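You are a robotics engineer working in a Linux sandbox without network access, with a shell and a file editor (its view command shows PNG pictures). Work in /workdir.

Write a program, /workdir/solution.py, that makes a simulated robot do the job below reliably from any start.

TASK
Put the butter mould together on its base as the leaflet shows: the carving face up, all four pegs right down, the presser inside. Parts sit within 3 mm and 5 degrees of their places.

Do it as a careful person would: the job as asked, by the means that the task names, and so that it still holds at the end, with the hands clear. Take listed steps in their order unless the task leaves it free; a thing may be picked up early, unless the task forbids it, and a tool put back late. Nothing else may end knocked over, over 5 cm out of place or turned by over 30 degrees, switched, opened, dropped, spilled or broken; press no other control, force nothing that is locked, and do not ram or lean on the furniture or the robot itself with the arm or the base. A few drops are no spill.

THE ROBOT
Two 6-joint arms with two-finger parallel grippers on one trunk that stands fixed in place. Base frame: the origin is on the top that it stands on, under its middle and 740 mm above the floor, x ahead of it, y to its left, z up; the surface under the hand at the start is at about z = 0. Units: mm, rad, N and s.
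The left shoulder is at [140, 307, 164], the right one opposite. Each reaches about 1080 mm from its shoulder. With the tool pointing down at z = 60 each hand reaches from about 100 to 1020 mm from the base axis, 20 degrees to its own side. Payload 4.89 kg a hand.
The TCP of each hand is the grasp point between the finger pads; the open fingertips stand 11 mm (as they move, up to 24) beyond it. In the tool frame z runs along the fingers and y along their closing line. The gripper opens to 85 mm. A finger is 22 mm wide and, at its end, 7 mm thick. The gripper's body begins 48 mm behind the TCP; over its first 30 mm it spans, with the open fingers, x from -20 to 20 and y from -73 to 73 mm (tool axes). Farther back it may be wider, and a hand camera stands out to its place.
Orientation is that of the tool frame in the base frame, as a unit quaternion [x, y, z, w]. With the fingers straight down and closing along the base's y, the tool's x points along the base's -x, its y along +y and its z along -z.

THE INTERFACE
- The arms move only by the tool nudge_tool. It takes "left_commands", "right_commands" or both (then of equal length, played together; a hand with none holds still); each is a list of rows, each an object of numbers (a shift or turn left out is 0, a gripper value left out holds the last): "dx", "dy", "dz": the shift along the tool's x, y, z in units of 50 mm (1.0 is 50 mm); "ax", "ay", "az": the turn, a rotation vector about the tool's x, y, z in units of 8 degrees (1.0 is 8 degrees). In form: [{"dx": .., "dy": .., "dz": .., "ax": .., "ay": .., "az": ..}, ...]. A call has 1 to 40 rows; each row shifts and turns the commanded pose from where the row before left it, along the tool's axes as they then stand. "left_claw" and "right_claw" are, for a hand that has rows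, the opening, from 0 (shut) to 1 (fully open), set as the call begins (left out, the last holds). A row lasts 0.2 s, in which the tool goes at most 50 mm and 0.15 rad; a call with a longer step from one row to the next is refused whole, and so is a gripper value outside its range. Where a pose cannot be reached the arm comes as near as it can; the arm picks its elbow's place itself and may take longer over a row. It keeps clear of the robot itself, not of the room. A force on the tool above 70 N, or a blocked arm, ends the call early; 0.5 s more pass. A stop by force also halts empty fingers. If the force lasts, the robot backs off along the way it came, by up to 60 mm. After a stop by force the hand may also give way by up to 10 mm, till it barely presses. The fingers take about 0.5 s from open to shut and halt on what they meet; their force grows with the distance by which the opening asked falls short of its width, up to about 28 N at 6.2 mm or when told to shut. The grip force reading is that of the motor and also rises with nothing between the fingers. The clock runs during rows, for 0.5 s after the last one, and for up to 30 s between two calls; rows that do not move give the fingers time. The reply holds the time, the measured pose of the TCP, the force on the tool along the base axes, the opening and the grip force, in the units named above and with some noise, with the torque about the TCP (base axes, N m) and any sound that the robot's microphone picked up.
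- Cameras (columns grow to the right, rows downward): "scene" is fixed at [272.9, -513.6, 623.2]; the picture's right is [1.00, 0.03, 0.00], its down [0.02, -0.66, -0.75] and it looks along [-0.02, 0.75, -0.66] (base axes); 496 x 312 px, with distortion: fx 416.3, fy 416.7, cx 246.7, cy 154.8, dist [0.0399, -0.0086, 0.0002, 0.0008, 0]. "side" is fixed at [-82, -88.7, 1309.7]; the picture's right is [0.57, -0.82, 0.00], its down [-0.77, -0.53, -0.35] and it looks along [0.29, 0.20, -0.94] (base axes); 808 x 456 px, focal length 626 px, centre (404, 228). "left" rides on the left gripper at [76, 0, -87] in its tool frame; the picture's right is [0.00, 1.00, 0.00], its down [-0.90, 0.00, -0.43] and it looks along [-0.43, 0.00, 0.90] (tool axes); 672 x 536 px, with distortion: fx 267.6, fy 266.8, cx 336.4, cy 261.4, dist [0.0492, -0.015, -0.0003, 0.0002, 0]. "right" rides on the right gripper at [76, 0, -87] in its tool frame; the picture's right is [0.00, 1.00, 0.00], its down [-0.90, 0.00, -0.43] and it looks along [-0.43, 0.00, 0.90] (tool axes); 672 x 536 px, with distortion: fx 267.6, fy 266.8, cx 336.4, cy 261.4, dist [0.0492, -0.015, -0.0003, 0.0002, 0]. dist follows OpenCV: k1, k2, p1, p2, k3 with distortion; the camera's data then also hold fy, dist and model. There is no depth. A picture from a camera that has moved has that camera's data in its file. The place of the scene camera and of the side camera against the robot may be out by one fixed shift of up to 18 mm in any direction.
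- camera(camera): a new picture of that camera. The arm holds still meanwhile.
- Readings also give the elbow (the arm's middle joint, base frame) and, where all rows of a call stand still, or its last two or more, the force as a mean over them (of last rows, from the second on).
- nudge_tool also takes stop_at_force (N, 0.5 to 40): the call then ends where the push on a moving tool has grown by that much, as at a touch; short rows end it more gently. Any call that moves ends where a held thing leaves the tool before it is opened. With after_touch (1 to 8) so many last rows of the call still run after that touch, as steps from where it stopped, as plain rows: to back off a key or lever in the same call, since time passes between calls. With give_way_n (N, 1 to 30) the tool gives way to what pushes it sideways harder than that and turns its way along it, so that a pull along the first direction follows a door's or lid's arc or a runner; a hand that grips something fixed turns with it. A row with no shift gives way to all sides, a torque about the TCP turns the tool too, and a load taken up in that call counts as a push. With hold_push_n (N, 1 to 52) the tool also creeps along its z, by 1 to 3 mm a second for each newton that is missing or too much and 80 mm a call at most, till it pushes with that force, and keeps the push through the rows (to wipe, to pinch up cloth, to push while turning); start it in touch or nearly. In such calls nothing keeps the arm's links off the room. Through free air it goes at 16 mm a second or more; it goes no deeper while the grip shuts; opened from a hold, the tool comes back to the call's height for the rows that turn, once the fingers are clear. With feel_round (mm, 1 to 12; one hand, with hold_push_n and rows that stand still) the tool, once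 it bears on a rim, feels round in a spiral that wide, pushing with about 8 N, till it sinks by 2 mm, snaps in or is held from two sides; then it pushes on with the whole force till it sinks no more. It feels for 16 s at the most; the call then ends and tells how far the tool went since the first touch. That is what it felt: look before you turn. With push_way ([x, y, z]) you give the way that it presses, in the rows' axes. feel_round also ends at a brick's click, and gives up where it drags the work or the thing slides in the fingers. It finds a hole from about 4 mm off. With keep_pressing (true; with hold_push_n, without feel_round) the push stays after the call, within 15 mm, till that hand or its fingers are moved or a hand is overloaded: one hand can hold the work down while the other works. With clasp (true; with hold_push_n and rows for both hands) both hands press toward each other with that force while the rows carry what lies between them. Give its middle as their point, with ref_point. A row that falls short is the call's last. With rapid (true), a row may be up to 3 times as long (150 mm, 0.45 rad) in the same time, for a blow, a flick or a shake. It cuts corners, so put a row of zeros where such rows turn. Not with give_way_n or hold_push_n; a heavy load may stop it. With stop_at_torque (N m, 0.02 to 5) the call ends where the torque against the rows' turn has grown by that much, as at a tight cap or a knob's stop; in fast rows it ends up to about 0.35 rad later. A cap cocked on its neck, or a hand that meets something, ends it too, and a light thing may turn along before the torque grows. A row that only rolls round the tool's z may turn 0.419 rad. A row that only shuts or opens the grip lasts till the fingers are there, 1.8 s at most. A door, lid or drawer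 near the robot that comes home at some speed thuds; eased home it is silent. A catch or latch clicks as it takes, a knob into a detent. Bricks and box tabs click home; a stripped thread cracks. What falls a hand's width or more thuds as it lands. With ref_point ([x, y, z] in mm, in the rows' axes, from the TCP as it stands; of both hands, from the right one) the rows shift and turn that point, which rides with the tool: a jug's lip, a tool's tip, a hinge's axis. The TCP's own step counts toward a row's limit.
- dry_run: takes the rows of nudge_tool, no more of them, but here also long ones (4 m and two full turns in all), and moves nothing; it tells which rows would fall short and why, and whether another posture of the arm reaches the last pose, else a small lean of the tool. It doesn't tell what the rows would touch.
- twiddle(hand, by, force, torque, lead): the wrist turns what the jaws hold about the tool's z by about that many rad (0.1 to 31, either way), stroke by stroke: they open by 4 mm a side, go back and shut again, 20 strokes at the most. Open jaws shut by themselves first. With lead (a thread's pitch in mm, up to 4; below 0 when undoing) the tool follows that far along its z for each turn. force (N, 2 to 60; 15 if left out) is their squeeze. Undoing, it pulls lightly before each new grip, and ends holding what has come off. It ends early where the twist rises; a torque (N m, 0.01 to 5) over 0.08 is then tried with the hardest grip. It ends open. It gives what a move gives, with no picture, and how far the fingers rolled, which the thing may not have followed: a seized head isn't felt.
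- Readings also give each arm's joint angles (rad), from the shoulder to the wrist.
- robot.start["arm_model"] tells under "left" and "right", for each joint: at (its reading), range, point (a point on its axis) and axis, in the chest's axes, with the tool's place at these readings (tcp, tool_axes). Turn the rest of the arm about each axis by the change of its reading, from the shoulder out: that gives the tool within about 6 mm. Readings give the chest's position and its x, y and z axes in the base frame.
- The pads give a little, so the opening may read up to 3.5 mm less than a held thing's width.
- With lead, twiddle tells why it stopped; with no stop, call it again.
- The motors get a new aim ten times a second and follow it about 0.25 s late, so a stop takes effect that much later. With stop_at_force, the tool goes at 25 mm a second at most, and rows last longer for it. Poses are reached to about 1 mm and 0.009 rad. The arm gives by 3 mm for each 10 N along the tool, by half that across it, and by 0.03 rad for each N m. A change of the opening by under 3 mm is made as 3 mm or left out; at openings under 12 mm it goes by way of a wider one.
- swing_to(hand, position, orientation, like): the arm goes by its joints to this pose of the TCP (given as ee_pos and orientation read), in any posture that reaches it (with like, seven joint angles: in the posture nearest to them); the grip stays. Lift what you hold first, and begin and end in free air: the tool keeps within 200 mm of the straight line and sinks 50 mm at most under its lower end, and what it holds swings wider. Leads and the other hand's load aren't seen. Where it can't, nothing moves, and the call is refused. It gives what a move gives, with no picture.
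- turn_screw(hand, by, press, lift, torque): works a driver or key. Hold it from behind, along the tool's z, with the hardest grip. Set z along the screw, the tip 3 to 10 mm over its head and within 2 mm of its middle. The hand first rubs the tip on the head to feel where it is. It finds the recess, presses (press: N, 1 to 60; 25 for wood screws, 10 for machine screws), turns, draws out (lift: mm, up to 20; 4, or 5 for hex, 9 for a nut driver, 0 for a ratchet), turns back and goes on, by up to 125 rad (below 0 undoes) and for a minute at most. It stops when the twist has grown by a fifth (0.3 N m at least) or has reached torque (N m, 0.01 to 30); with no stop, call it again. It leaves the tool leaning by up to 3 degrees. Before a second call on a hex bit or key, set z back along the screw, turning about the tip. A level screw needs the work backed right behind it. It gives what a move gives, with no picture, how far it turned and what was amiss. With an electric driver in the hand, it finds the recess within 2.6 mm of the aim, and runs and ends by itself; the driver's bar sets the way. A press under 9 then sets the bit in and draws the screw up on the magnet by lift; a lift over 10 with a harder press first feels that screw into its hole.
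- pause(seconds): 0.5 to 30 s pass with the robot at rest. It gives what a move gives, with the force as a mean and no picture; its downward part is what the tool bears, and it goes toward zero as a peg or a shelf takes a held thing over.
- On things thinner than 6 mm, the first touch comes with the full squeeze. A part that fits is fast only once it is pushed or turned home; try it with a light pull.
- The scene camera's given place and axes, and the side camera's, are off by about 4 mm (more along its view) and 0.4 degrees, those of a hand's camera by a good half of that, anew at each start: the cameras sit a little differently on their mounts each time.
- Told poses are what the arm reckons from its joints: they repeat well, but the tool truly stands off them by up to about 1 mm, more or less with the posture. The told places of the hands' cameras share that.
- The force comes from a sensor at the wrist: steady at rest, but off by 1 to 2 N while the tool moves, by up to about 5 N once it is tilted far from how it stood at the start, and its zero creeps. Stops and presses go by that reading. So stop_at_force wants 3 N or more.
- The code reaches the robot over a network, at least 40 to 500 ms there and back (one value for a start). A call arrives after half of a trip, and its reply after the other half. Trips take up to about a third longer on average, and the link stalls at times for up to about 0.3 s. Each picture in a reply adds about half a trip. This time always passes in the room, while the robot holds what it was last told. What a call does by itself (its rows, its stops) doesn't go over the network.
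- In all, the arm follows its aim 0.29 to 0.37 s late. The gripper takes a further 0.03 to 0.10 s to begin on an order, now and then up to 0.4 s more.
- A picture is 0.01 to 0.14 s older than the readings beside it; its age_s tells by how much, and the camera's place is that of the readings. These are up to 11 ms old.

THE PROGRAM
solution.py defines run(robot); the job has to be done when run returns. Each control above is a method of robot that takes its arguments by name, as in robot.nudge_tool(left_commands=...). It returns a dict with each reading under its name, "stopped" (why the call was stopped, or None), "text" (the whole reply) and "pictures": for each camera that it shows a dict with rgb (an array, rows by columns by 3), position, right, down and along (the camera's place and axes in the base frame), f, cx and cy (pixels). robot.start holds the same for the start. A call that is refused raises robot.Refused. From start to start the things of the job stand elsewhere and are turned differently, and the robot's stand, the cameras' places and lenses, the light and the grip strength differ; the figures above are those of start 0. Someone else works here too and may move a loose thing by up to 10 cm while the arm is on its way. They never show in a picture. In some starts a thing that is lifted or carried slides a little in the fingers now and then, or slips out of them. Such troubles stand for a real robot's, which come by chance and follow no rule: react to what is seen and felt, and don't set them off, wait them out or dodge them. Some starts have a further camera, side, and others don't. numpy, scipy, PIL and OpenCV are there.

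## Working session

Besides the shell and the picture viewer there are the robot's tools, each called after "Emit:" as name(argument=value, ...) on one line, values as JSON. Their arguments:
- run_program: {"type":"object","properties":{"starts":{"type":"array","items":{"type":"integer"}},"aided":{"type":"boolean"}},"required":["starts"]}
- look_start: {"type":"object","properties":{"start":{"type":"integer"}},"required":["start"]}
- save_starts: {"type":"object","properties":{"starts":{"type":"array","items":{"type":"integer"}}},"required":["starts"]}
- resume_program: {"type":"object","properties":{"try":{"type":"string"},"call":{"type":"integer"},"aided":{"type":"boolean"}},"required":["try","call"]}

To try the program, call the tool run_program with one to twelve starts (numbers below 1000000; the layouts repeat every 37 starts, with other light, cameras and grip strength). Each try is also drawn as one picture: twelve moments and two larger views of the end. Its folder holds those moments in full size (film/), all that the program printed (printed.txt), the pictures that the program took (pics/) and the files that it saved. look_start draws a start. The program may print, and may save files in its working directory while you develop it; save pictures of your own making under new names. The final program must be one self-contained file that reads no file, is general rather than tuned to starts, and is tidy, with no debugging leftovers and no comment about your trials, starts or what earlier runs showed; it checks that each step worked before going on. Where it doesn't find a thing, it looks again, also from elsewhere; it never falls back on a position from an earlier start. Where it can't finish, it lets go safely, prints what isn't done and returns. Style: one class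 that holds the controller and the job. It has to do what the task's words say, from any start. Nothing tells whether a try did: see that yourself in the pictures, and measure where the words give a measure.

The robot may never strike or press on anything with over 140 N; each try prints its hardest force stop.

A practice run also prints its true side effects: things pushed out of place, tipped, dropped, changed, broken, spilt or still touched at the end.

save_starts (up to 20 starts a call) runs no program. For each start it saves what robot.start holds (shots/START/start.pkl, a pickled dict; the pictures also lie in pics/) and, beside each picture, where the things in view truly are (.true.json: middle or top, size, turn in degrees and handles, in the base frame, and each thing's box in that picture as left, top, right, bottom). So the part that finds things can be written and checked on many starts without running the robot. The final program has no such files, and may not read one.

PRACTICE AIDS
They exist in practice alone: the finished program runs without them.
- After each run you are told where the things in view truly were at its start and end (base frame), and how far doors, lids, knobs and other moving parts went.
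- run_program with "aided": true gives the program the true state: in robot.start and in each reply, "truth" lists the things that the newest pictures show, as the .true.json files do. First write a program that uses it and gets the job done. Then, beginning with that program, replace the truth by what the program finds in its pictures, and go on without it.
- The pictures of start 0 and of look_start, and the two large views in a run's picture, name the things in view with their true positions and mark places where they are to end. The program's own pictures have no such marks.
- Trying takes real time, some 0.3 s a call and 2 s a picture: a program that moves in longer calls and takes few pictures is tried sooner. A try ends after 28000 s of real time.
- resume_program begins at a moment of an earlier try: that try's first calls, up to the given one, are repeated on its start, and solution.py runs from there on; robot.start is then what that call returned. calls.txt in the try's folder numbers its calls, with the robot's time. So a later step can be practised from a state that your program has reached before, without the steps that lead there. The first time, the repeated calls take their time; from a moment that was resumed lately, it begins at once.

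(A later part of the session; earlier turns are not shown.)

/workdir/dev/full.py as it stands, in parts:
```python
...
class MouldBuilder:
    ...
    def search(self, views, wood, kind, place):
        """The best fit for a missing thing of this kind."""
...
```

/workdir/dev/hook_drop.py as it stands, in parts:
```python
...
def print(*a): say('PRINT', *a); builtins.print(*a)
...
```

View /workdir/a.jpg

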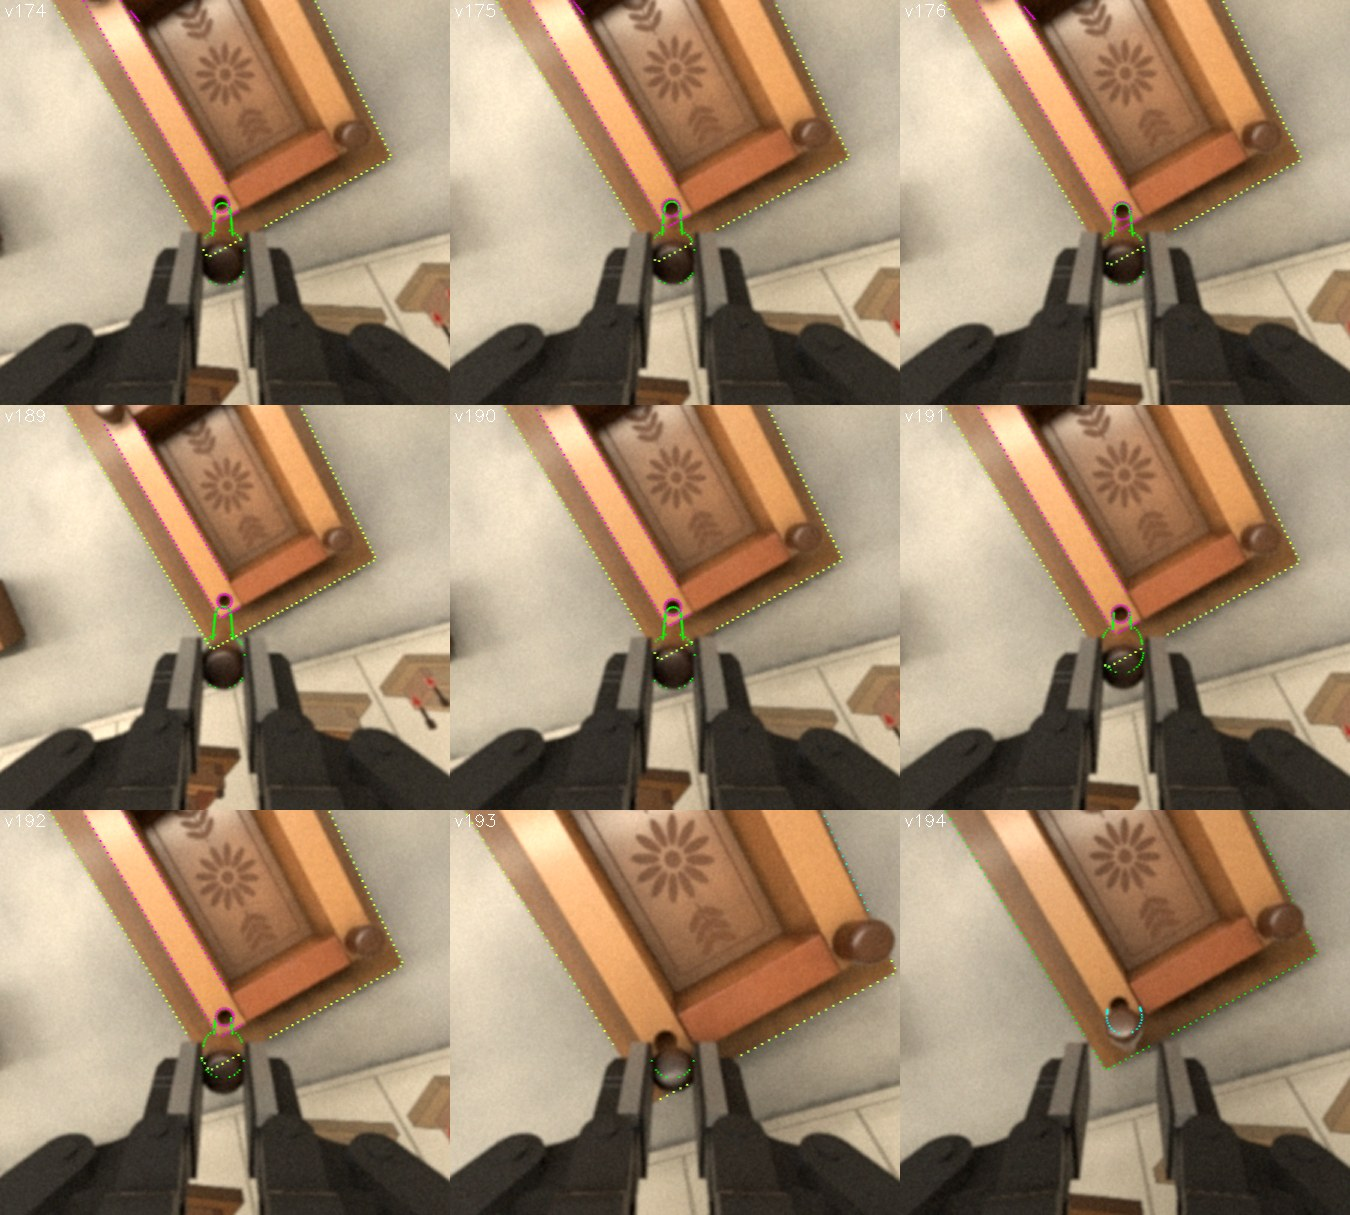

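```bash
cd /workdir && python dev/sv.py 030_start46 168 169 170 171 172 173 -z 186,100,486,400,1.5; python - <<'E'
import re,glob,collections,numpy as np
R=collections.defaultdict(list); H=collections.defaultdict(list)
for f in sorted(glob.glob('runs/02[3-9]*/log.txt')+glob.glob('runs/03*/log.txt')):
    L=open(f).read().split('\n')
    for i,l in enumerate(L):
        m=re.match(r'\s+refit (.*) a([\d.]+) n(\d+) at \[\s*(\S+)\s+(\S+)\s+(\S+)\s*\]',l)
        if m and int(m[3])>200:
            z=float(m[6]); k=m[1]
            if abs(z-{'plate':25,'end board':50,'side board':50,'peg':53,'presser':74}.get(k,-9))<2.2: R[k].append(float(m[2]))
        m=re.match(r'\s+SIGHT (.*) h (\S+)',l)
        if m:
            j=i
            while 'look v' not in L[j]: j-=1
            a=float(re.search(r' a([\d.]+) ',L[j+1])[1]); 
            if 'RIVAL' in L[j+2]: a=float(re.search(r'->([\d.]+)',L[j+2])[1])
            h=float(m[2]); H[m[1],'high' if h>{'peg':70,'presser':60,'side board':40,'end board':20,'plate':15}[m[1]] else 'low'].append((a,f[5:-8]))
for k,v in R.items(): print('seated',k,len(v),np.sort(v)[:12])
for k,v in sorted(H.items()): print('held',k,len(v),'med',np.median([a for a,_ in v]),' '.join(f"{a}:{r.replace('_start','/')[1:]}" for a,r in sorted(v)[:14]))
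E
```

```text
seated presser 21 [0.61 0.7  0.71 0.74 0.74 0.76 0.76 0.77 0.78 0.78 0.79 0.8 ]
seated side board 248 [0.68 0.69 0.71 0.72 0.73 0.73 0.77 0.78 0.79 0.79 0.8  0.8 ]
seated end board 306 [0.2  0.2  0.21 0.22 0.24 0.33 0.56 0.58 0.59 0.61 0.63 0.63]
seated peg 259 [0.62 0.62 0.7  0.72 0.73 0.73 0.76 0.76 0.78 0.78 0.78 0.78]
seated plate 150 [0.1  0.18 0.28 0.31 0.49 0.54 0.54 0.57 0.57 0.59 0.62 0.62]
held ('end board', 'high') 146 med 0.81 0.52:28/35 0.59:27/29 0.65:28/35 0.66:29/43 0.68:23/27 0.68:23/27 0.68:28/39 0.69:25/1 0.69:25/8 0.69:27/29 0.69:27/29 0.7:25/9 0.7:27/29 0.7:29/42
held ('end board', 'low') 92 med 0.87 0.64:25/8 0.65:25/3 0.69:28/35 0.71:25/1 0.71:27/29 0.71:27/29 0.73:28/35 0.73:28/39 0.75:25/1 0.75:25/8 0.75:26/16 0.75:28/38 0.76:25/1 0.76:25/1
held ('peg', 'high') 194 med 0.81 0.21:30/46 0.35:30/46 0.35:30/46 0.47:27/32 0.48:30/46 0.49:27/29 0.49:27/32 0.52:30/45 0.53:27/18 0.53:27/28 0.55:27/28 0.55:27/32 0.55:28/35 0.56:28/34
held ('peg', 'low') 124 med 0.685 0.19:23/27 0.28:30/46 0.3:30/46 0.35:30/46 0.36:30/46 0.37:30/46 0.45:23/27 0.47:30/46 0.48:30/46 0.48:30/46 0.49:30/46 0.52:28/38 0.53:30/46 0.53:30/46
held ('plate', 'high') 70 med 0.82 0.09:28/35 0.22:28/35 0.44:23/2 0.47:28/39 0.58:24/2 0.58:28/39 0.59:24/2 0.7:25/8 0.72:23/15 0.72:23/23 0.73:23/27 0.73:27/24 0.73:27/29 0.74:23/23
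held ('plate', 'low') 44 med 0.87 0.46:23/2 0.6:28/39 0.63:24/2 0.65:23/2 0.76:27/24 0.78:25/10 0.78:28/24 0.8:23/23 0.8:27/29 0.81:30/47 0.84:25/6 0.84:28/35 0.84:29/43 0.84:30/47
held ('presser', 'high') 74 med 0.625 0.07:30/44 0.09:30/44 0.11:30/44 0.12:30/44 0.12:30/44 0.12:30/44 0.14:30/45 0.16:30/44 0.16:30/44 0.18:30/44 0.18:30/44 0.18:30/45 0.19:30/44 0.19:30/44
held ('presser', 'low') 124 med 0.41 0.09:30/44 0.1:30/44 0.1:30/44 0.12:30/44 0.12:30/44 0.13:30/44 0.13:30/44 0.16:30/44 0.16:30/44 0.17:30/44 0.18:30/44 0.19:30/44 0.19:30/44 0.2:30/44
held ('side board', 'high') 131 med 0.83 0.33:23/7 0.44:30/47 0.45:30/47 0.47:23/23 0.49:23/23 0.49:23/23 0.53:23/23 0.54:23/23 0.57:23/23 0.59:23/23 0.6:23/23 0.64:23/15 0.67:23/23 0.67:29/42
held ('side board', 'low') 124 med 0.76 0.39:23/23 0.44:23/23 0.46:23/23 0.46:23/23 0.46:23/23 0.47:23/23 0.47:23/23 0.49:23/23 0.49:23/23 0.49:23/23 0.49:23/23 0.5:23/23 0.51:23/23 0.51:23/23
```

View /workdir/a.jpg

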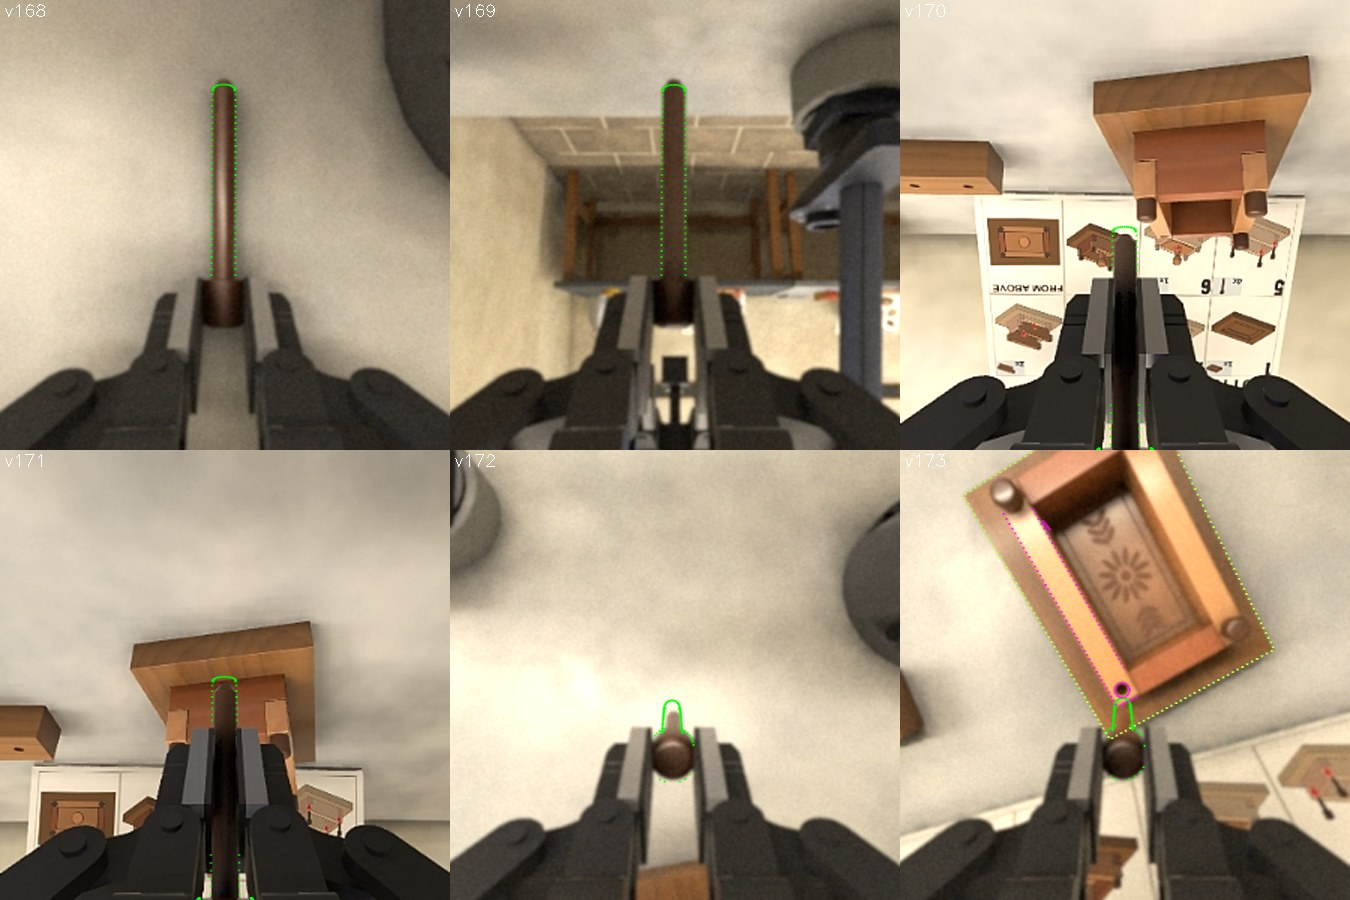

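```bash
cd /workdir && wc -l src/*.py && cat src/f_motion.py
```

```text
   89 src/a_geometry.py
  214 src/b_parts.py
  206 src/c_arms.py
  214 src/d_vision.py
  212 src/e_search.py
  154 src/e_zgrasps.py
  210 src/f_motion.py
  231 src/g_seeing.py
  290 src/h_job.py
 1820 total


# ---------------------------------------------------------------------------------------------
# The controller and the job

THINGS = ["base", "peg block", "presser", "plate"] + 2 * ["side board"] + 2 * ["end board"] + 4 * ["peg"]
ORDER = ["plate", "end board", "side board", "peg", "presser"]
TABLE, BACK_WALL, UNSEEN = box(2000, 2000, (-50, 0)), box((690, 900), 2000, 2000), box((440, 900), 2000, (0, 275))
# Views of the whole table for the right hand: x, y, z, yaw and pitch in degrees
TOUR = [(340, -380, 350, 90, 0), (330, -100, 350, 90, 10), (480, -150, 350, 170, -15),
        (230, -120, 350, 20, 0), (330, -330, 350, 0, 10), (200, -60, 380, 150, 5)]
# A part goes in with one corner first, which is then slid against the rim before the rest follows.
# Its waypoints: x and y toward that corner, height above the seat, pitch and roll in degrees.
ENTRIES = {
    "plate": [(-1.5, -1.5, 11, 1.9, 3.5), (-1.5, -1.5, 5.6, 1.9, 3.5), (1, 1, 5.6, 1.9, 3.5), (0.6, 0.6, 1.5, 0, 0)],
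    "end board": [(-1.8, -1.8, 14, 0, 0), (-1.8, -1.8, 8, 3, 0), (-1.8, 0.7, 8, 3, 0), (-1.8, 0.7, 4.5, 3, 0),
                  (1.4, 0.7, 4.5, 3, 0), (1, 0.7, 1.5, 0, 0)],
    "side board": [(-1.5, -1.8, 35, 3, 0), (-1.5, -1.8, 27.5, 3, 0), (1.2, -1.8, 27.5, 3, 0), (0.6, -1.8, 22, 0, 0),
                   (0, -1.8, 8, 0, 0), (0, 0.3, 8, 0, 0), (0, 0.3, 1.5, 0, 0)],
    "peg": [(0, 0, 68, 0, 0), (0, 0, 43, 0, 0), (0, 0, 15, 0, 0)],
    "presser": [(-1.5, -1.5, 53, 1.9, 3.5), (-1.5, -1.5, 46.6, 1.9, 3.5), (1, 1, 46.6, 1.9, 3.5),
                (0.6, 0.6, 42, 0, 0), (0, 0, 36, 0, 0)],
}
HOME = (0, 0, -3.5, 0, 0)
# Spreads, about the tool's axes, of a part that was just gripped and of one that stayed put in the fingers
GRIPPED, HELD = np.array([0.7, 0.4, 0.3, 0.01, 0.01, 0.005]), np.array([0.2, 0.2, 0.3, 0.005, 0.006, 0.005])
# A held part slides by its weight, and it turns between the pads only where it meets something.
SLIDES = [(flat_pose(0, 0, drop), HELD * [1, 1, 10, 1, 0.7, 1]) for drop in np.arange(-5, 13, 2.5)]
TURNS = [(make_pose(turn=(0, sign * angle, 0)), HELD * [1.5, 1, 1.5, 1, 8, 1])
         for angle in (0.03, 0.08, 0.14, 0.2) for sign in SIGNS]
SEEN, SURE = 0.6, 0.78
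TRIES, MOST_STEPS, MOST_TROUBLES = 9, 120, 24


class MouldBuilder:
    def __init__(self, robot):
        self.robot = robot
        self.state = robot.start
        self.aim = {hand: self.tool(hand) for hand in HANDS}
        self.mount = {hand: CAMERA_MOUNT.copy() for hand in HANDS}
        self.camera_bias = {
            hand: robot.start["pictures"][hand]["position"] - (self.tool(hand) @ CAMERA_MOUNT)[:3, 3]
            for hand in HANDS}
        self.calibrated = False
        self.load = {hand: None for hand in HANDS}
        # A thing's pose is None while it is missing; its seat is its pose on the base once it is in place.
        self.things = [Record(kind=kind, pose=None, seat=None) for kind in THINGS]
        self.base, self.block = self.things[:2]
        self.leaflet = None
        # The map's cells without wooden things that have no part in the job
        self.uncluttered = 1
        links = arm_body("left", self.joints("left"))[1][0]
        self.wall = max(NEAREST_WALL, (links[:, :, 1].max(1) + LINK_RADII).max() + 20)
        self.focus = None
        self.reviews = 0
        self.caution = 0

    # Readings

    def tool(self, hand):
        turn = Rotation.from_quat(self.state[hand + "_orientation"]).as_rotvec()
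        return make_pose(self.state[hand + "_ee_pos"], turn)

    def joints(self, hand):
        return np.delete(self.state[hand + "_joint angles"], 2)

    def opening(self, hand):
        return float(np.clip(self.state[hand + "_width"], 0, FULL_OPENING))

    def balls(self, hand):
        """The hand as it is now, with what it holds, in the tool frame."""
        load = self.load[hand]
        own = hand_balls(self.opening(hand))
        return own if load is None else np.vstack([own, part_balls(load.kind, load.grip)])

    def standing(self, *left_out):
        """The things whose places are known and that no hand holds."""
        return [thing for thing in self.things
                if thing.pose is not None and not any(thing is other for other in (*left_out, *self.load.values()))]

    def obstacles(self, *left_out):
        room = [TABLE, BACK_WALL, BRACKET, box(2000, (self.wall, 2000), 2000)]
        return room + solid_of(self.standing(*left_out)) + (solid_of([self.leaflet]) if self.leaflet else [UNSEEN])

    def room(self, *left_out):
        """What a plan has to respect."""
        return Record(boxes=self.obstacles(*left_out),
                      leeway={hand: leeway(hand, self.joints(hand), self.obstacles()) for hand in HANDS})

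    def look(self, hand):
        picture = self.robot.camera(camera=hand)["pictures"][hand]
        axes = Rotation.from_matrix(np.c_[picture["right"], picture["down"], picture["along"]])
        told = make_pose(picture["position"] - self.camera_bias[hand], axes.as_rotvec())
        tool = told @ inv(CAMERA_MOUNT)
        return prepare(Record(
            hand=hand, tool=tool, camera=tool @ self.mount[hand], rgb=np.asarray(picture["rgb"]),
            focal=np.array([picture["f"], picture.get("fy", picture["f"])]),
            centre=np.array([picture["cx"], picture["cy"]]) - 0.5, dist=picture.get("dist", np.zeros(5)),
            opening=self.opening(hand), joints={h: self.joints(h) for h in HANDS}))

    # Moving

    def lead(self, hand, poses, opening=None, **options):
        """Leads the tool through the poses, a row for each; tells whether it got to the last."""
        if opening is not None:
            options[hand + "_claw"] = float(np.clip(opening / FULL_OPENING, 0, 1))
        for first in range(0, len(poses), 40):
            start, batch = self.aim[hand], poses[first:first + 40]
            # After a fast move the arm may need a rest to catch up with its aim.
            for rows in rows_along(start, batch), rows_along(start, 4 * [start]):
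                self.state = self.robot.nudge_tool(**{hand + "_commands": rows}, **options)
                reached, stopped = self.tool(hand), self.state["stopped"] or ""
                length, angle = gap_between(batch[-1], reached)
                arrived = not stopped and length < 8 and angle < 0.04
                if arrived or stopped:
                    break
            self.aim[hand] = batch[-1] if arrived else reached
            if "on the row's line" in stopped:
                passed = [pose for a, b in zip([start, *batch], batch) for pose in straight(a, b, 0.2)]
                self.aim[hand] = min(passed, key=lambda pose: norm((pose - reached)[:3, 3]))
            self.check_loads()
            if not arrived:
                return False
        return True

    def check_loads(self):
        for hand, part in self.load.items():
            if part is not None and self.opening(hand) < max(2.5, part.grasp.width - 6):
                self.focus = self.tool(hand)[:3, 3]
                self.load[hand] = part.pose = None
                raise RuntimeError(f"the {part.kind} slipped out of the {hand} hand")

    def glide(self, hand, poses):
        """Moves through free air, rests, and checks the reckoned aim against the readings."""
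        if not self.lead(hand, poses + 2 * poses[-1:]):
            self.caution = min(self.caution + 10, 40)
            raise RuntimeError(f"the {hand} arm was stopped on its way")
        strayed = gap_between(self.aim[hand], self.tool(hand))[0] > 2.5
        self.aim[hand] = blend(self.aim[hand], self.tool(hand), 1.0 if strayed else 0.15)

    def go(self, hand, *goals, step=20.0):
        self.glide(hand, [pose for a, b in zip([self.aim[hand], *goals], goals) for pose in straight(a, b, step)])

    def grope(self, hand, goal, step, force=5.0):
        """A slow, straight move that ends at a touch; tells whether the way was free.
        It makes up for what the arm has missed sideways so far."""
        self.aim[hand] = raised(self.tool(hand), self.aim[hand][2, 3] - self.tool(hand)[2, 3])
        return self.lead(hand, straight(self.aim[hand], goal, step), stop_at_force=force)

    def set_fingers(self, hand, opening):
        self.lead(hand, [self.aim[hand]] * 4, opening)

    def rise(self, hand):
        lacking = CRUISE_HEIGHT - bottom(placed(self.aim[hand], self.balls(hand)))
        if lacking > 2:
            self.go(hand, raised(self.aim[hand], lacking), step=15)

    def follow(self, hand, way):
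        """Moves along joint waypoints in rows that are as long as is allowed."""
        poses = [self.aim[hand]]
        for a, b in zip(way, way[1:]):
            joints = joint_line(a, b, 10.0)
            tools, kept = arm_body(hand, joints)[0], 0
            for i in range(1, len(tools)):
                length, angle = gap_between(poses[-1], tools[i])
                if length > 36 or angle > 0.1 or np.abs(joints[i] - joints[kept]).max() > 0.12 or i == len(tools) - 1:
                    poses += straight(poses[-1], tools[i], 49)
                    kept = i
            poses.append(poses[-1])
        self.glide(hand, poses[1:])

    def way_to(self, hand, goal, other_joints):
        """A way for the arm that stays at cruising height and clear of everything."""
        balls, boxes = self.balls(hand), self.obstacles()

        def spare(joints):
            gap, lowest = room_gap(hand, joints, balls, boxes)
            body = body_gap(hand, joints, other_joints, balls) - self.caution
            return np.min([body, gap - TRAVEL_GAP, lowest - CRUISE_HEIGHT + 5], axis=0)

        return find_way(self.joints(hand), goal, spare)

    def park(self, hand):
        ways = (self.way_to(hand, joints, self.joints(OTHER[hand])) for joints in self.room().leeway[hand].parks)
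        way = next(filter(None, ways), None)
        if way:
            self.follow(hand, way)

    def travel(self, hand, path):
        """Brings the tool to the last pose of a path; tells whether there was a way.
        The other arm, if it is empty, first makes room for the whole path."""
        other, balls, room = OTHER[hand], self.balls(hand), self.room()
        needed = np.array([solve_arm(hand, pose) for pose in path])
        if np.isnan(needed).any() or room_gap(hand, needed[-1], balls, room.boxes)[0] < 0:
            return False
        rests = [self.joints(other), *([] if self.load[other] else room.leeway[other].parks)]
        gaps = np.array([body_gap(hand, needed, rest, balls).min() for rest in rests])
        for index in np.argsort(-np.minimum(gaps, 10 + self.caution), kind="stable")[:np.sum(gaps > -2)]:
            aside = self.way_to(other, rests[index], self.joints(hand)) if index else []
            way = None if aside is None else self.way_to(hand, needed[-1], rests[index])
            if way:
                if aside:
                    self.follow(other, aside)
                self.follow(hand, way)
                return True
        return False

    def go_to(self, hand, path):
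        if not self.travel(hand, path):
            raise RuntimeError(f"the {hand} arm finds no way")
```

```bash
cd /workdir && cat src/g_seeing.py
```

```text
    # Finding and measuring

    def seated(self):
        return [thing for thing in self.things if thing.seat is not None]

    def free_seats(self, kind, *left_out):
        """The places on the base that still wait for a part of this kind."""
        taken = [part.pose for part in self.standing(*left_out) if part.kind == kind and part.seat is not None]
        places = [self.base.pose @ seat for seat in seats(kind)] if kind in ORDER else []
        return [place for place in places if all(gap_between(place, pose)[0] > 15 for pose in taken)]

    def pegged(self, part):
        """Whether a seated part is locked in by a peg, so that it can't have left its place."""
        return part.seat is not None and part.kind in ORDER[:3] and any(
            peg.kind == "peg" and gap_between(peg.pose, part.pose)[0] < 80 for peg in self.seated())

    def note_seat(self, part):
        """Decides by its measured pose whether a part sits in one of its places."""
        pegged, part.seat = self.pegged(part), None
        for place in self.free_seats(part.kind, part):
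            beside, above, lean = misfit(part.kind, place, part.pose)
            if pegged or beside < 6 and above < KINDS[part.kind].slack + 1 and lean < 0.08:
                part.seat = inv(self.base.pose) @ part.pose

    def move_base(self, pose):
        self.base.pose = pose
        for part in self.seated():
            part.pose = pose @ part.seat

    def refit(self, views, thing):
        """Fits a thing where it is thought to be, and a little farther along its length."""
        others, spreads = self.standing(thing), STANDING if thing.seat is None else SEATED
        fit = fit_thing(views, thing.kind, thing.pose, others, spreads=spreads)
        if thing.kind == "peg":
            shifts = [] if thing.seat is None else [(0, 0, 5), (0, 0, 10)]
        else:
            shifts = [] if fit.agreement > 0.7 else [(0, 0, 0), (10, 0, 0), (-10, 0, 0)]
        return better_fit(fit, [fit_thing(views, thing.kind, thing.pose @ make_pose(shift), others,
                                          spreads=spreads, reaches=COARSE) for shift in shifts])

    def measure(self, view, thing):
        """Updates a thing's pose from a picture, which has to show it where it was expected."""
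        self.focus = middle(thing)
        fit = self.refit([view], thing)
        if fit.agreement < 0.45 or gap_between(fit.pose, thing.pose)[0] > 8:
            raise RuntimeError(f"the {thing.kind} isn't where it was")
        thing.pose = fit.pose
        self.move_base(self.base.pose)

    def check_neighbours(self, view, part):
        """Makes sure that the things near a part are where they were; the knuckles hide the lowest rows."""
        view = Record(**{**vars(view), "free": view.free * (np.arange(len(view.free)) < 370)[:, None]})
        for thing in self.standing(part):
            if thing.kind != "peg" and not self.pegged(thing) and gap_between(thing.pose, part.pose)[0] < 220:
                fit = fit_thing([view], thing.kind, thing.pose, self.standing(thing))
                if fit.count > 60 and fit.agreement < 0.3:
                    self.focus = middle(thing)
                    raise RuntimeError(f"the {thing.kind} isn't where it was")

    def measure_load(self, hand, spreads=HELD, changes=SLIDES):
        """Takes a picture, updates from it how the part lies in the fingers, and gives the rest of the picture."""
        part, view = self.load[hand], self.look(hand)
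        pads = view.tool @ make_pose((0, 0, 12), (0, np.arctan2(-view.tool[2, 0], -view.tool[2, 2]), 0))

        def fit_from(change, spreads, reaches):
            return fit_thing([view], part.kind, pads @ change @ inv(pads) @ view.tool @ part.grip, self.standing(),
                             spreads=spreads, reaches=reaches, pivot=pads)

        fit = better_fit(fit_from(np.eye(4), spreads, NARROW), [fit_from(*change, FINE) for change in changes])
        if fit.agreement > 0.45:
            part.grip = inv(view.tool) @ fit.pose
        part.pose = view.tool @ part.grip
        for pose, half in solid_of([part]):
            blank(view, view.free, carry(pose, half * grid(SIGNS, SIGNS, SIGNS)))
        return view

    def viewers(self):
        """The hands that can go and look: one that holds something has to stay over the table, so it goes itself."""
        return [hand for hand in HANDS if self.load[hand]] or HANDS

    def look_about(self, hand):
        return self.measure_load(hand) if self.load[hand] else self.look(hand)

    def tour(self):
        """Pictures of the whole table."""
        views = []
        for hand in self.viewers():
            if not self.load[hand]:
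                self.set_fingers(hand, FULL_OPENING)
            self.park(OTHER[hand])
            side = MIRROR[hand][1]
            for x, y, z, yaw, pitch in TOUR:
                self.travel(hand, [tool_down(x, side * y, z, side * np.radians(yaw), np.radians(pitch))])
                views.append(self.look_about(hand))
        return views

    def look_round(self, place):
        """Pictures of a place from all sides, other ones each time, with the fingers beside it."""
        views = []
        for yaw in np.arange(6) * np.pi / 3 + 0.4 * self.reviews % 1:
            hands = sorted(self.viewers(), key=lambda hand: norm(self.tool(hand)[:3, 3] - place))
            for height, hand in itertools.product((210, 330), hands):
                if self.travel(hand, [flat_pose(*place[:2], 0, yaw) @ tool_down(20, 0.7 * height, height)]):
                    views.append(self.look_about(hand))
                    break
        return views

    def confirm(self, views, thing):
        """Updates a thing from the pictures; false if they ought to show it there and don't."""
        if thing.pose is None:
            return False
        fit = self.refit(views, thing)
        if fit.count > 100 and fit.agreement > SEEN:
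            thing.pose = fit.pose
            self.note_seat(thing)
        if fit.count <= (300 if upright_peg(thing) else 100) or self.pegged(thing):
            return True
        return fit.agreement > (SEEN if fit.count > 300 and thing.seat is None and not upright_peg(thing) else 0.4)

    def find_base(self, views, wood):
        if not self.confirm(views, self.base):
            pose, earlier = likely_poses(wood, "base", np.eye(4), 1)[0][1], self.base.pose
            if earlier is not None:
                pose = min((pose @ turn for turn in alike("base")), key=lambda pose: gap_between(pose, earlier)[1])
            riders = [Record(kind=part.kind, pose=pose @ part.seat) for part in self.seated()]
            fit = fit_thing(views, "base", pose, riders, reaches=COARSE, mounts=None if self.calibrated else self.mount)
            if fit.agreement < 0.5:
                raise RuntimeError("the base isn't in sight")
            self.base.pose = fit.pose
        self.move_base(self.base.pose)

    def register(self, views):
        """Evens out the arms' small errors between pictures that show the base well."""
        for view in views:
            fit = fit_thing([view], "base", self.base.pose, self.standing(self.base), spreads=SEATED / STEADY)
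            if fit.count > 150 and fit.agreement > SEEN:
                view.camera = self.base.pose @ inv(fit.pose) @ view.camera

    def guesses(self, views, wood, kind, place):
        """Sets of scored poses in which a thing may be, the likelier ones first, each with how to fit them."""
        if kind == "peg" and self.block.pose is not None:
            holes = [self.block.pose @ hole for hole in BLOCK_HOLES]
            others = [thing.pose for thing in self.standing() if thing.kind == kind]
            yield [(0.8, hole) for hole in holes if all(gap_between(hole, pose)[0] > 10 for pose in others)], {}
        for stance in KINDS[kind].stances:
            yield likely_poses(wood, kind, resting(kind, np.radians((*stance, 0))), 4), {}
        yield [(0.8, pose) for pose in self.free_seats(kind)], dict(spreads=SEATED)
        if place is not None and kind in ORDER:
            poses = tumbled_poses(views, kind, place, self.standing(), self.leaflet)
            yield [(0.7, pose) for pose in poses], dict(spreads=LEANING, reaches=COARSE)

    def search(self, views, wood, kind, place):
        """The best fit for a missing thing of this kind."""
        best = Record(kind=None, agreement=0, merit=-np.inf)
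        solids = [TABLE] + ([] if kind in ("peg", "peg block") else solid_of(self.standing()))
        for poses, options in self.guesses(views, wood, kind, place):
            for score, pose in poses:
                fit = fit_thing(views, kind, pose, self.standing(), **options)
                sunk = box_distance(part_balls(kind, fit.pose)[:, :3], solids).min() < -5
                if sunk or options.get("spreads") is LEANING and fit.count < 400:
                    fit.agreement = 0
                fit.merit = fit.agreement + score / 2
                best = max(best, fit, key=lambda fit: fit.merit)
            if best.agreement > (SEEN if upright_peg(best) else SURE):
                break
        if kind == "plate":
            faces = [best.pose, best.pose @ upended(kind)]
            carved = [fit_thing(views, "carving", pose, [*self.standing(), Record(kind=kind, pose=backed(pose, 1))],
                                spreads=SEATED / 10, reaches=NARROW).agreement for pose in faces]
            best.pose = faces[np.argmax(carved if max(carved) > 0.35 else [-pose[2, 2] for pose in faces])]
        return best

    def take_stock(self, views, place=None):
        """Checks the known things against pictures of the table or of a place, and searches for the
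        missing ones. Gives the likeliest place of one that isn't found, else None."""
        wood, hints = wood_map(views, self.leaflet) * self.uncluttered, []
        self.find_base(views, wood)
        if place is not None:
            self.register(views)
            wood *= norm(plane(MAP_X, MAP_Y)[..., :2] - place[:2], axis=2) < 250
        for thing in self.standing(self.base):
            if not self.confirm(views, thing):
                thing.pose = thing.seat = None
        erase(wood, self.standing())
        missing = [thing for thing in self.things if thing.pose is None]
        # A thing that is found may be what hid another, so each find earns the others a new search.
        while missing:
            thing = missing.pop(0)
            fit = self.search(views, wood, thing.kind, place)
            if fit.agreement > (0.5 if upright_peg(fit) else SEEN):
                thing.pose = fit.pose
                self.note_seat(thing)
                erase(wood, [thing])
                missing, hints = missing + [other for other, _ in hints], []
            else:
                hints.append((thing, middle(fit)))
        if not hints and not self.calibrated:
            self.uncluttered = cv2.erode(np.float32(wood[0] < 0.3), None)
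        return hints[0][1] if hints else None

    def survey(self):
        """Takes stock of the whole table; the first time, that also tells how the cameras sit on the hands."""
        if self.leaflet is None:
            for hand in HANDS:
                self.go(hand, raised(self.aim[hand], max(5, TOUR[0][2] - self.aim[hand][2, 3])), step=40)
        views = self.tour()
        if self.leaflet is None or self.viewers() == HANDS:
            self.leaflet, self.wall = find_leaflet(views), max(self.wall, find_wall(views))
        hint = self.take_stock(views)
        if not self.calibrated:
            for thing, fit in zip(self.standing(), fit_things(views, self.standing(), [], mounts=self.mount)):
                thing.pose = fit.pose
            self.calibrated = True
        return hint

    def inspect(self, place):
        """Takes stock round a place; tells whether all things are known then."""
        views = self.look_round(place)
        return len(views) >= 3 and self.take_stock(views, place) is None

    def review(self):
        """Gets the hands clear and looks till all things are found: round the focus, over the whole table,
        round the likeliest place of a missing thing, and round the mould."""
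        self.clear_hands()
        self.reviews += 1
        place, self.focus = self.focus, None
        if place is None or not self.inspect(place):
            hint = self.survey()
            if hint is not None and not self.inspect(hint):
                self.inspect(middle(self.base))
```

```bash
cd /workdir && cat src/h_job.py
```

```text
    # Handling parts

    def clear_hands(self):
        """Frees an empty hand from whatever it is at, then lifts both to cruising height."""
        meet = gap_between(*self.aim.values())[0] < HANDOVER_STAND_OFF
        for hand in HANDS:
            if not self.load[hand] and (meet or bottom(placed(self.aim[hand], self.balls(hand))) < CRUISE_HEIGHT - 5):
                if self.opening(hand) > 2.5:
                    self.set_fingers(hand, self.opening(hand) + 4)
                clear = backed(self.aim[hand], HANDOVER_STAND_OFF if meet else STAND_OFF)
                self.lead(hand, straight(self.aim[hand], clear, 10), stop_at_force=15)
        for hand in HANDS:
            self.rise(hand)

    def close_on(self, hand, part, grasp):
        """Goes the last stretch to a grasp by feel and shuts the fingers on the part."""
        goal = part.pose @ grasp.tool
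        self.go(hand, backed(goal, STAND_OFF - 6))
        if not self.grope(hand, goal, 2.5):
            if gap_between(self.tool(hand), goal)[0] > 3:
                raise RuntimeError(f"the fingers met something at the {part.kind}")
            self.go(hand, backed(self.aim[hand], 1.5))
        self.set_fingers(hand, 0)
        if not -4 < self.opening(hand) - grasp.width < 2.5:
            raise RuntimeError(f"the fingers missed the {part.kind}")
        offset = inv(self.tool(hand)) @ goal
        offset[1, 3] = 0
        part.grasp, part.grip, part.seat, part.tries = grasp, offset @ inv(grasp.tool), None, 0

    def take(self, hand, part, grasp):
        self.focus = middle(part)
        self.go_to(hand, lift_path(part.kind, part.pose, grasp) + reach_path(part.pose @ grasp.tool))
        self.set_fingers(hand, grasp.width + FINGER_ROOM)
        view = self.look(hand)
        self.check_neighbours(view, part)
        self.measure(view, part)
        self.go(hand, backed(part.pose @ grasp.tool, STAND_OFF))
        self.measure(self.look(hand), part)
        self.close_on(hand, part, grasp)
        self.load[hand] = part
        self.measure_load(hand, GRIPPED, [])
        self.go(hand, *lift_path(part.kind, part.pose, Record(tool=inv(part.grip), width=grasp.width))[1:])

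    def hover(self, hand, pose):
        """Carries the load to cruising height over this pose; gives the tool's way down from there."""
        part = self.load[hand]
        self.focus = pose[:3, 3]
        path = lift_path(part.kind, pose, part.grasp)
        self.go_to(hand, reach_path(path[0]) + path)
        return path[::-1]

    def let_go(self, hand):
        """Opens the fingers and backs them off; gives a picture from there."""
        part, self.load[hand] = self.load[hand], None
        part.pose = self.tool(hand) @ part.grip
        self.set_fingers(hand, part.grasp.width + 7)
        self.go(hand, backed(self.aim[hand], STAND_OFF), step=10)
        return self.look(hand)

    def sight(self, hand, seat, touched=False):
        """Measures the load and the mould in one picture. Gives the pose at which the part is
        to end, and how far above that its highest corner is."""
        part = self.load[hand]
        view = self.measure_load(hand, HELD, SLIDES + TURNS if touched and part.kind != "peg" else SLIDES)
        self.measure(view, self.base)
        self.check_neighbours(view, part)
        target = self.base.pose @ seat
        height = misfit(part.kind, target, part.pose)[1]
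        if part.kind == "peg" and height > 30:
            boards = [board for board in self.seated() if board.kind == "side board"]
            board = min(boards, key=lambda board: gap_between(board.pose, target)[0])
            fit = fit_thing([view], board.kind, board.pose, self.standing(board),
                            spreads=SEATED / [2, 2, 4, 6, 6, 3], reaches=NARROW)
            holes = carry(fit.pose if fit.agreement > 0.4 else board.pose, grid((63, -63), [0], [BOARD_HEIGHT]))
            target[:2, 3] = holes[norm(holes - target[:3, 3], axis=1).argmin(), :2]
        return target, height

    def enter(self, hand, target, height, inward):
        """One try at feeding the load into its place from this height; it ends where the way down is blocked.
        Each try leads with another corner and slides farther; with a peg it aims farther out on a spiral."""
        part = self.load[hand]
        corner = np.array([(-1) ** part.tries, inward or (-1) ** (part.tries // 2)])
        stretch = min(1 + part.tries / 5, 2)
        spiral = 0.4 * np.sqrt(max(part.tries - 1, 0)) * (part.kind == "peg")
        shift = spiral * np.array([np.cos(2.4 * part.tries), np.sin(2.4 * part.tries)])
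        part.tries += 1
        points = np.array([*ENTRIES[part.kind], HOME], float)
        points = points[max(0, np.sum(points[:, 2] > height + 4) - 1):]
        for (x, y, z, pitch, roll), before in zip(points, [height, *points[:, 2]]):
            lean = np.radians((-corner[1] * roll, corner[0] * pitch, 0))
            goal = target @ make_pose((*(stretch * corner * (x, y) + shift), z), lean) @ inv(part.grip)
            if not self.grope(hand, goal, 2.5 if abs(z - before) > 10 else 1.0) and z < before:
                return

    def put(self, hand, place):
        """Seats the load in this place on the base."""
        part, seat = self.load[hand], inv(self.base.pose) @ place
        self.hover(hand, place)
        target = self.sight(hand, seat)[0]
        self.go(hand, raised(target, ENTRIES[part.kind][0][2] + 12) @ inv(part.grip), step=15)
        inward = np.sign(inv(seat)[1, 3]) if part.kind.endswith("board") else 0
        for attempt in range(TRIES):
            target, height = self.sight(hand, seat, attempt > 0)
            if height < KINDS[part.kind].slack * (1 + part.tries / 30):
                break
            self.enter(hand, target, height, inward)
        else:
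            raise RuntimeError(f"the {part.kind} doesn't go into its place")
        if part.kind == "end board":
            self.go(hand, self.aim[hand] @ part.grip @ flat_pose(0, -0.5 * inward, 0.3) @ inv(part.grip))
        view = self.let_go(hand)
        part.seat = seat
        self.move_base(self.base.pose)
        self.measure(view, self.base)
        fit = self.refit([view], part)
        if fit.agreement > 0.5:
            part.pose = fit.pose
            self.note_seat(part)
        if part.seat is None or fit.agreement < 0.55:
            raise RuntimeError(f"the {part.kind} isn't seen to sit right")
        self.check_neighbours(view, part)
        self.rise(hand)

    def set_down(self, hand, pose):
        part = self.load[hand]
        self.hover(hand, pose)
        self.measure_load(hand)
        self.go(hand, raised(pose, 15) @ inv(part.grip), step=15)
        self.grope(hand, raised(pose, -5) @ inv(part.grip), 1.0, 3.5)
        view = self.let_go(hand)
        part.pose = pose
        self.measure(view, part)
        self.rise(hand)

    def hand_over(self, giver, grasp, pose):
        part, taker = self.load[giver], OTHER[giver]
        self.focus = pose[:3, 3]
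        waiting = backed(pose @ grasp.tool, HANDOVER_STAND_OFF)
        self.set_fingers(taker, grasp.width + HANDOVER_ROOM)
        self.travel(taker, [waiting])
        self.go_to(giver, [pose @ part.grasp.tool])
        self.go_to(taker, [waiting])
        self.measure_load(giver)
        width = part.grasp.width
        self.close_on(taker, part, grasp)
        self.load = {taker: part, giver: None}
        self.set_fingers(giver, width + HANDOVER_ROOM)
        self.go(giver, backed(self.aim[giver], HANDOVER_STAND_OFF), step=15)
        self.measure_load(taker, GRIPPED)

    # The job

    def free_spots(self, part):
        """Roomy places on the table, the ones nearest to the base first."""
        spots = grid(np.arange(180, 381, 50), np.arange(-250, 301, 50), [20])
        gaps = np.minimum(box_distance(spots, self.obstacles(part)[1:]), 110)
        costs = norm(spots - self.base.pose[:3, 3], axis=1) - 10 * gaps
        return [spots[i, :2] for i in np.argsort(costs)[:6] if gaps[i] > min(80, gaps.max() - 1)]

    def plan_move(self, part, pose, places):
        """The hand and grasp with which a part gets from this pose straight to one of the places, or None."""
        room = self.room(part)
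        return best_take(part.kind, pose, room, lambda hand, grasp, start, limit:
                         best_leave(hand, part.kind, grasp, start, places, room, limit))

    def plan_handover(self, part):
        room, spots = self.room(part), self.free_spots(part)
        return best_take(part.kind, part.pose, room,
                         lambda hand, grasp, _, limit: best_handover(hand, part.kind, grasp, spots, room, limit))

    def plan_removal(self, part):
        return best_take(part.kind, part.pose, self.room(part), lambda *_: Record(cost=0))

    def relays(self, part):
        """Upright poses on the table from which a part can be taken to its place."""
        if (0, 0) not in KINDS[part.kind].stances:
            return []
        poses = [flat_pose(*spot, 0, yaw) for spot in self.free_spots(part) for yaw in np.arange(4) * np.pi / 4]
        places = self.free_seats(part.kind, part)
        return list(itertools.islice((pose for pose in poses if self.plan_move(part, pose, places)), 6))

    def in_the_way(self, kind):
        """The parts that have to come off the mould before one of this kind goes on, the highest first."""
        recess = [(self.base.pose @ pose, half) for pose, half in [box(72, 47, 300)]]
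        parts = [part for part in self.standing() if part.kind in ORDER
                 and (part.seat is None or part.kind == "side board" and kind in ORDER[:2])
                 and box_distance(part_balls(part.kind, part.pose)[:, :3], recess).min() < 3]
        return sorted(parts, key=lambda part: -middle(part)[2])

    def walling_in(self, part):
        """The seated parts that can come off to make room round a part: boards before pegs, near before far."""
        walls = [wall for wall in self.seated() if wall.kind in ("side board", "peg") and not self.pegged(wall)]
        return sorted(walls, key=lambda wall: (wall.kind == "peg", norm(middle(wall) - middle(part))))

    def fetch(self, kind):
        """Picks up a part of this kind, or one that is in its way, so that it can be seated, stood up
        elsewhere, handed over or at least laid down on a freer spot."""
        if wanted := self.in_the_way(kind):
            wanted += self.walling_in(wanted[0])
        else:
            wanted = sorted((part for part in self.standing() if part.kind == kind and part.seat is None),
                            key=lambda part: gap_between(part.pose, self.base.pose)[0])
        for part in wanted:
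            due = part.kind == kind and part.seat is None
            plan = (due and self.plan_move(part, part.pose, self.free_seats(kind))
                    or self.plan_move(part, part.pose, self.relays(part))
                    or due and self.plan_handover(part) or self.plan_removal(part))
            if plan:
                return self.take(plan.hand, part, plan.grasp)
        self.focus = middle(wanted[0]) if wanted else None
        raise RuntimeError(f"the {wanted[0].kind} can't be reached" if wanted else f"no {kind} is in sight")

    def deliver(self, hand, kind):
        """Seats the load if it is next and the grasp allows it; else stands it up or hands it over."""
        part, room = self.load[hand], self.room()
        due = part.kind == kind and not self.in_the_way(kind)

        def leave(places):
            return best_leave(hand, part.kind, part.grasp, self.joints(hand), places, room)

        if due and (plan := leave(self.free_seats(kind))):
            self.put(hand, plan.pose)
        elif plan := leave(self.relays(part)):
            self.set_down(hand, plan.pose)
        elif due and (plan := best_handover(hand, kind, part.grasp, self.free_spots(part), room)):
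            self.hand_over(hand, plan.grasp, plan.pose)
        else:
            self.lay_down(hand)

    def lay_down(self, hand):
        """Lowers the load, however it is held, till it touches the table at a free spot, and lets go of it."""
        part = self.load[hand]
        level = np.array(self.aim[hand])
        level[:2, 3] = 0
        for spot, yaw in itertools.product(self.free_spots(part), np.arange(4) * np.pi / 2):
            top = flat_pose(*spot, 0, yaw) @ level
            low = raised(top, -bottom(placed(top, self.balls(hand))))
            if self.travel(hand, [low, raised(low, CRUISE_HEIGHT)]):
                break
        self.grope(hand, raised(self.aim[hand], -bottom(placed(self.aim[hand], self.balls(hand))) - 5), 3)
        self.let_go(hand)
        self.focus = middle(part)
        raise RuntimeError(f"the {part.kind} had to be put down")

    def undone(self):
        """The kinds of which parts aren't in their places yet, in the leaflet's order."""
        return [kind for kind in ORDER if any(part.kind == kind and part.seat is None for part in self.things)]

    def build(self):
        troubles, doubtful, inspected = 0, True, False
        for _ in range(MOST_STEPS):
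            holders = [hand for hand in HANDS if self.load[hand]]
            try:
                if doubtful:
                    self.review()
                    doubtful, inspected = False, not self.undone()
                elif holders:
                    self.deliver(holders[0], self.undone()[0])
                elif self.undone():
                    self.fetch(self.undone()[0])
                elif inspected:
                    break
                else:
                    self.focus, doubtful = middle(self.base), True
            except (RuntimeError, self.robot.Refused) as trouble:
                print(trouble)
                troubles, doubtful = troubles + 1, True
                if troubles > MOST_TROUBLES:
                    break

    def finish(self):
        """Puts down what is still held, moves the arms out of the way and reports."""
        for action, hand in itertools.product(("clear", "lay", "park"), HANDS):
            try:
                if action == "clear":
                    self.clear_hands()
                elif action == "lay" and self.load[hand]:
                    self.lay_down(hand)
                elif action == "park" and not self.load[hand]:
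                    self.park(hand)
            except (RuntimeError, self.robot.Refused) as trouble:
                print(trouble)
        print("Not in place: " + ", ".join(self.undone()) if self.undone() else "The mould is put together.")


def run(robot):
    builder = MouldBuilder(robot)
    builder.build()
    builder.finish()
```

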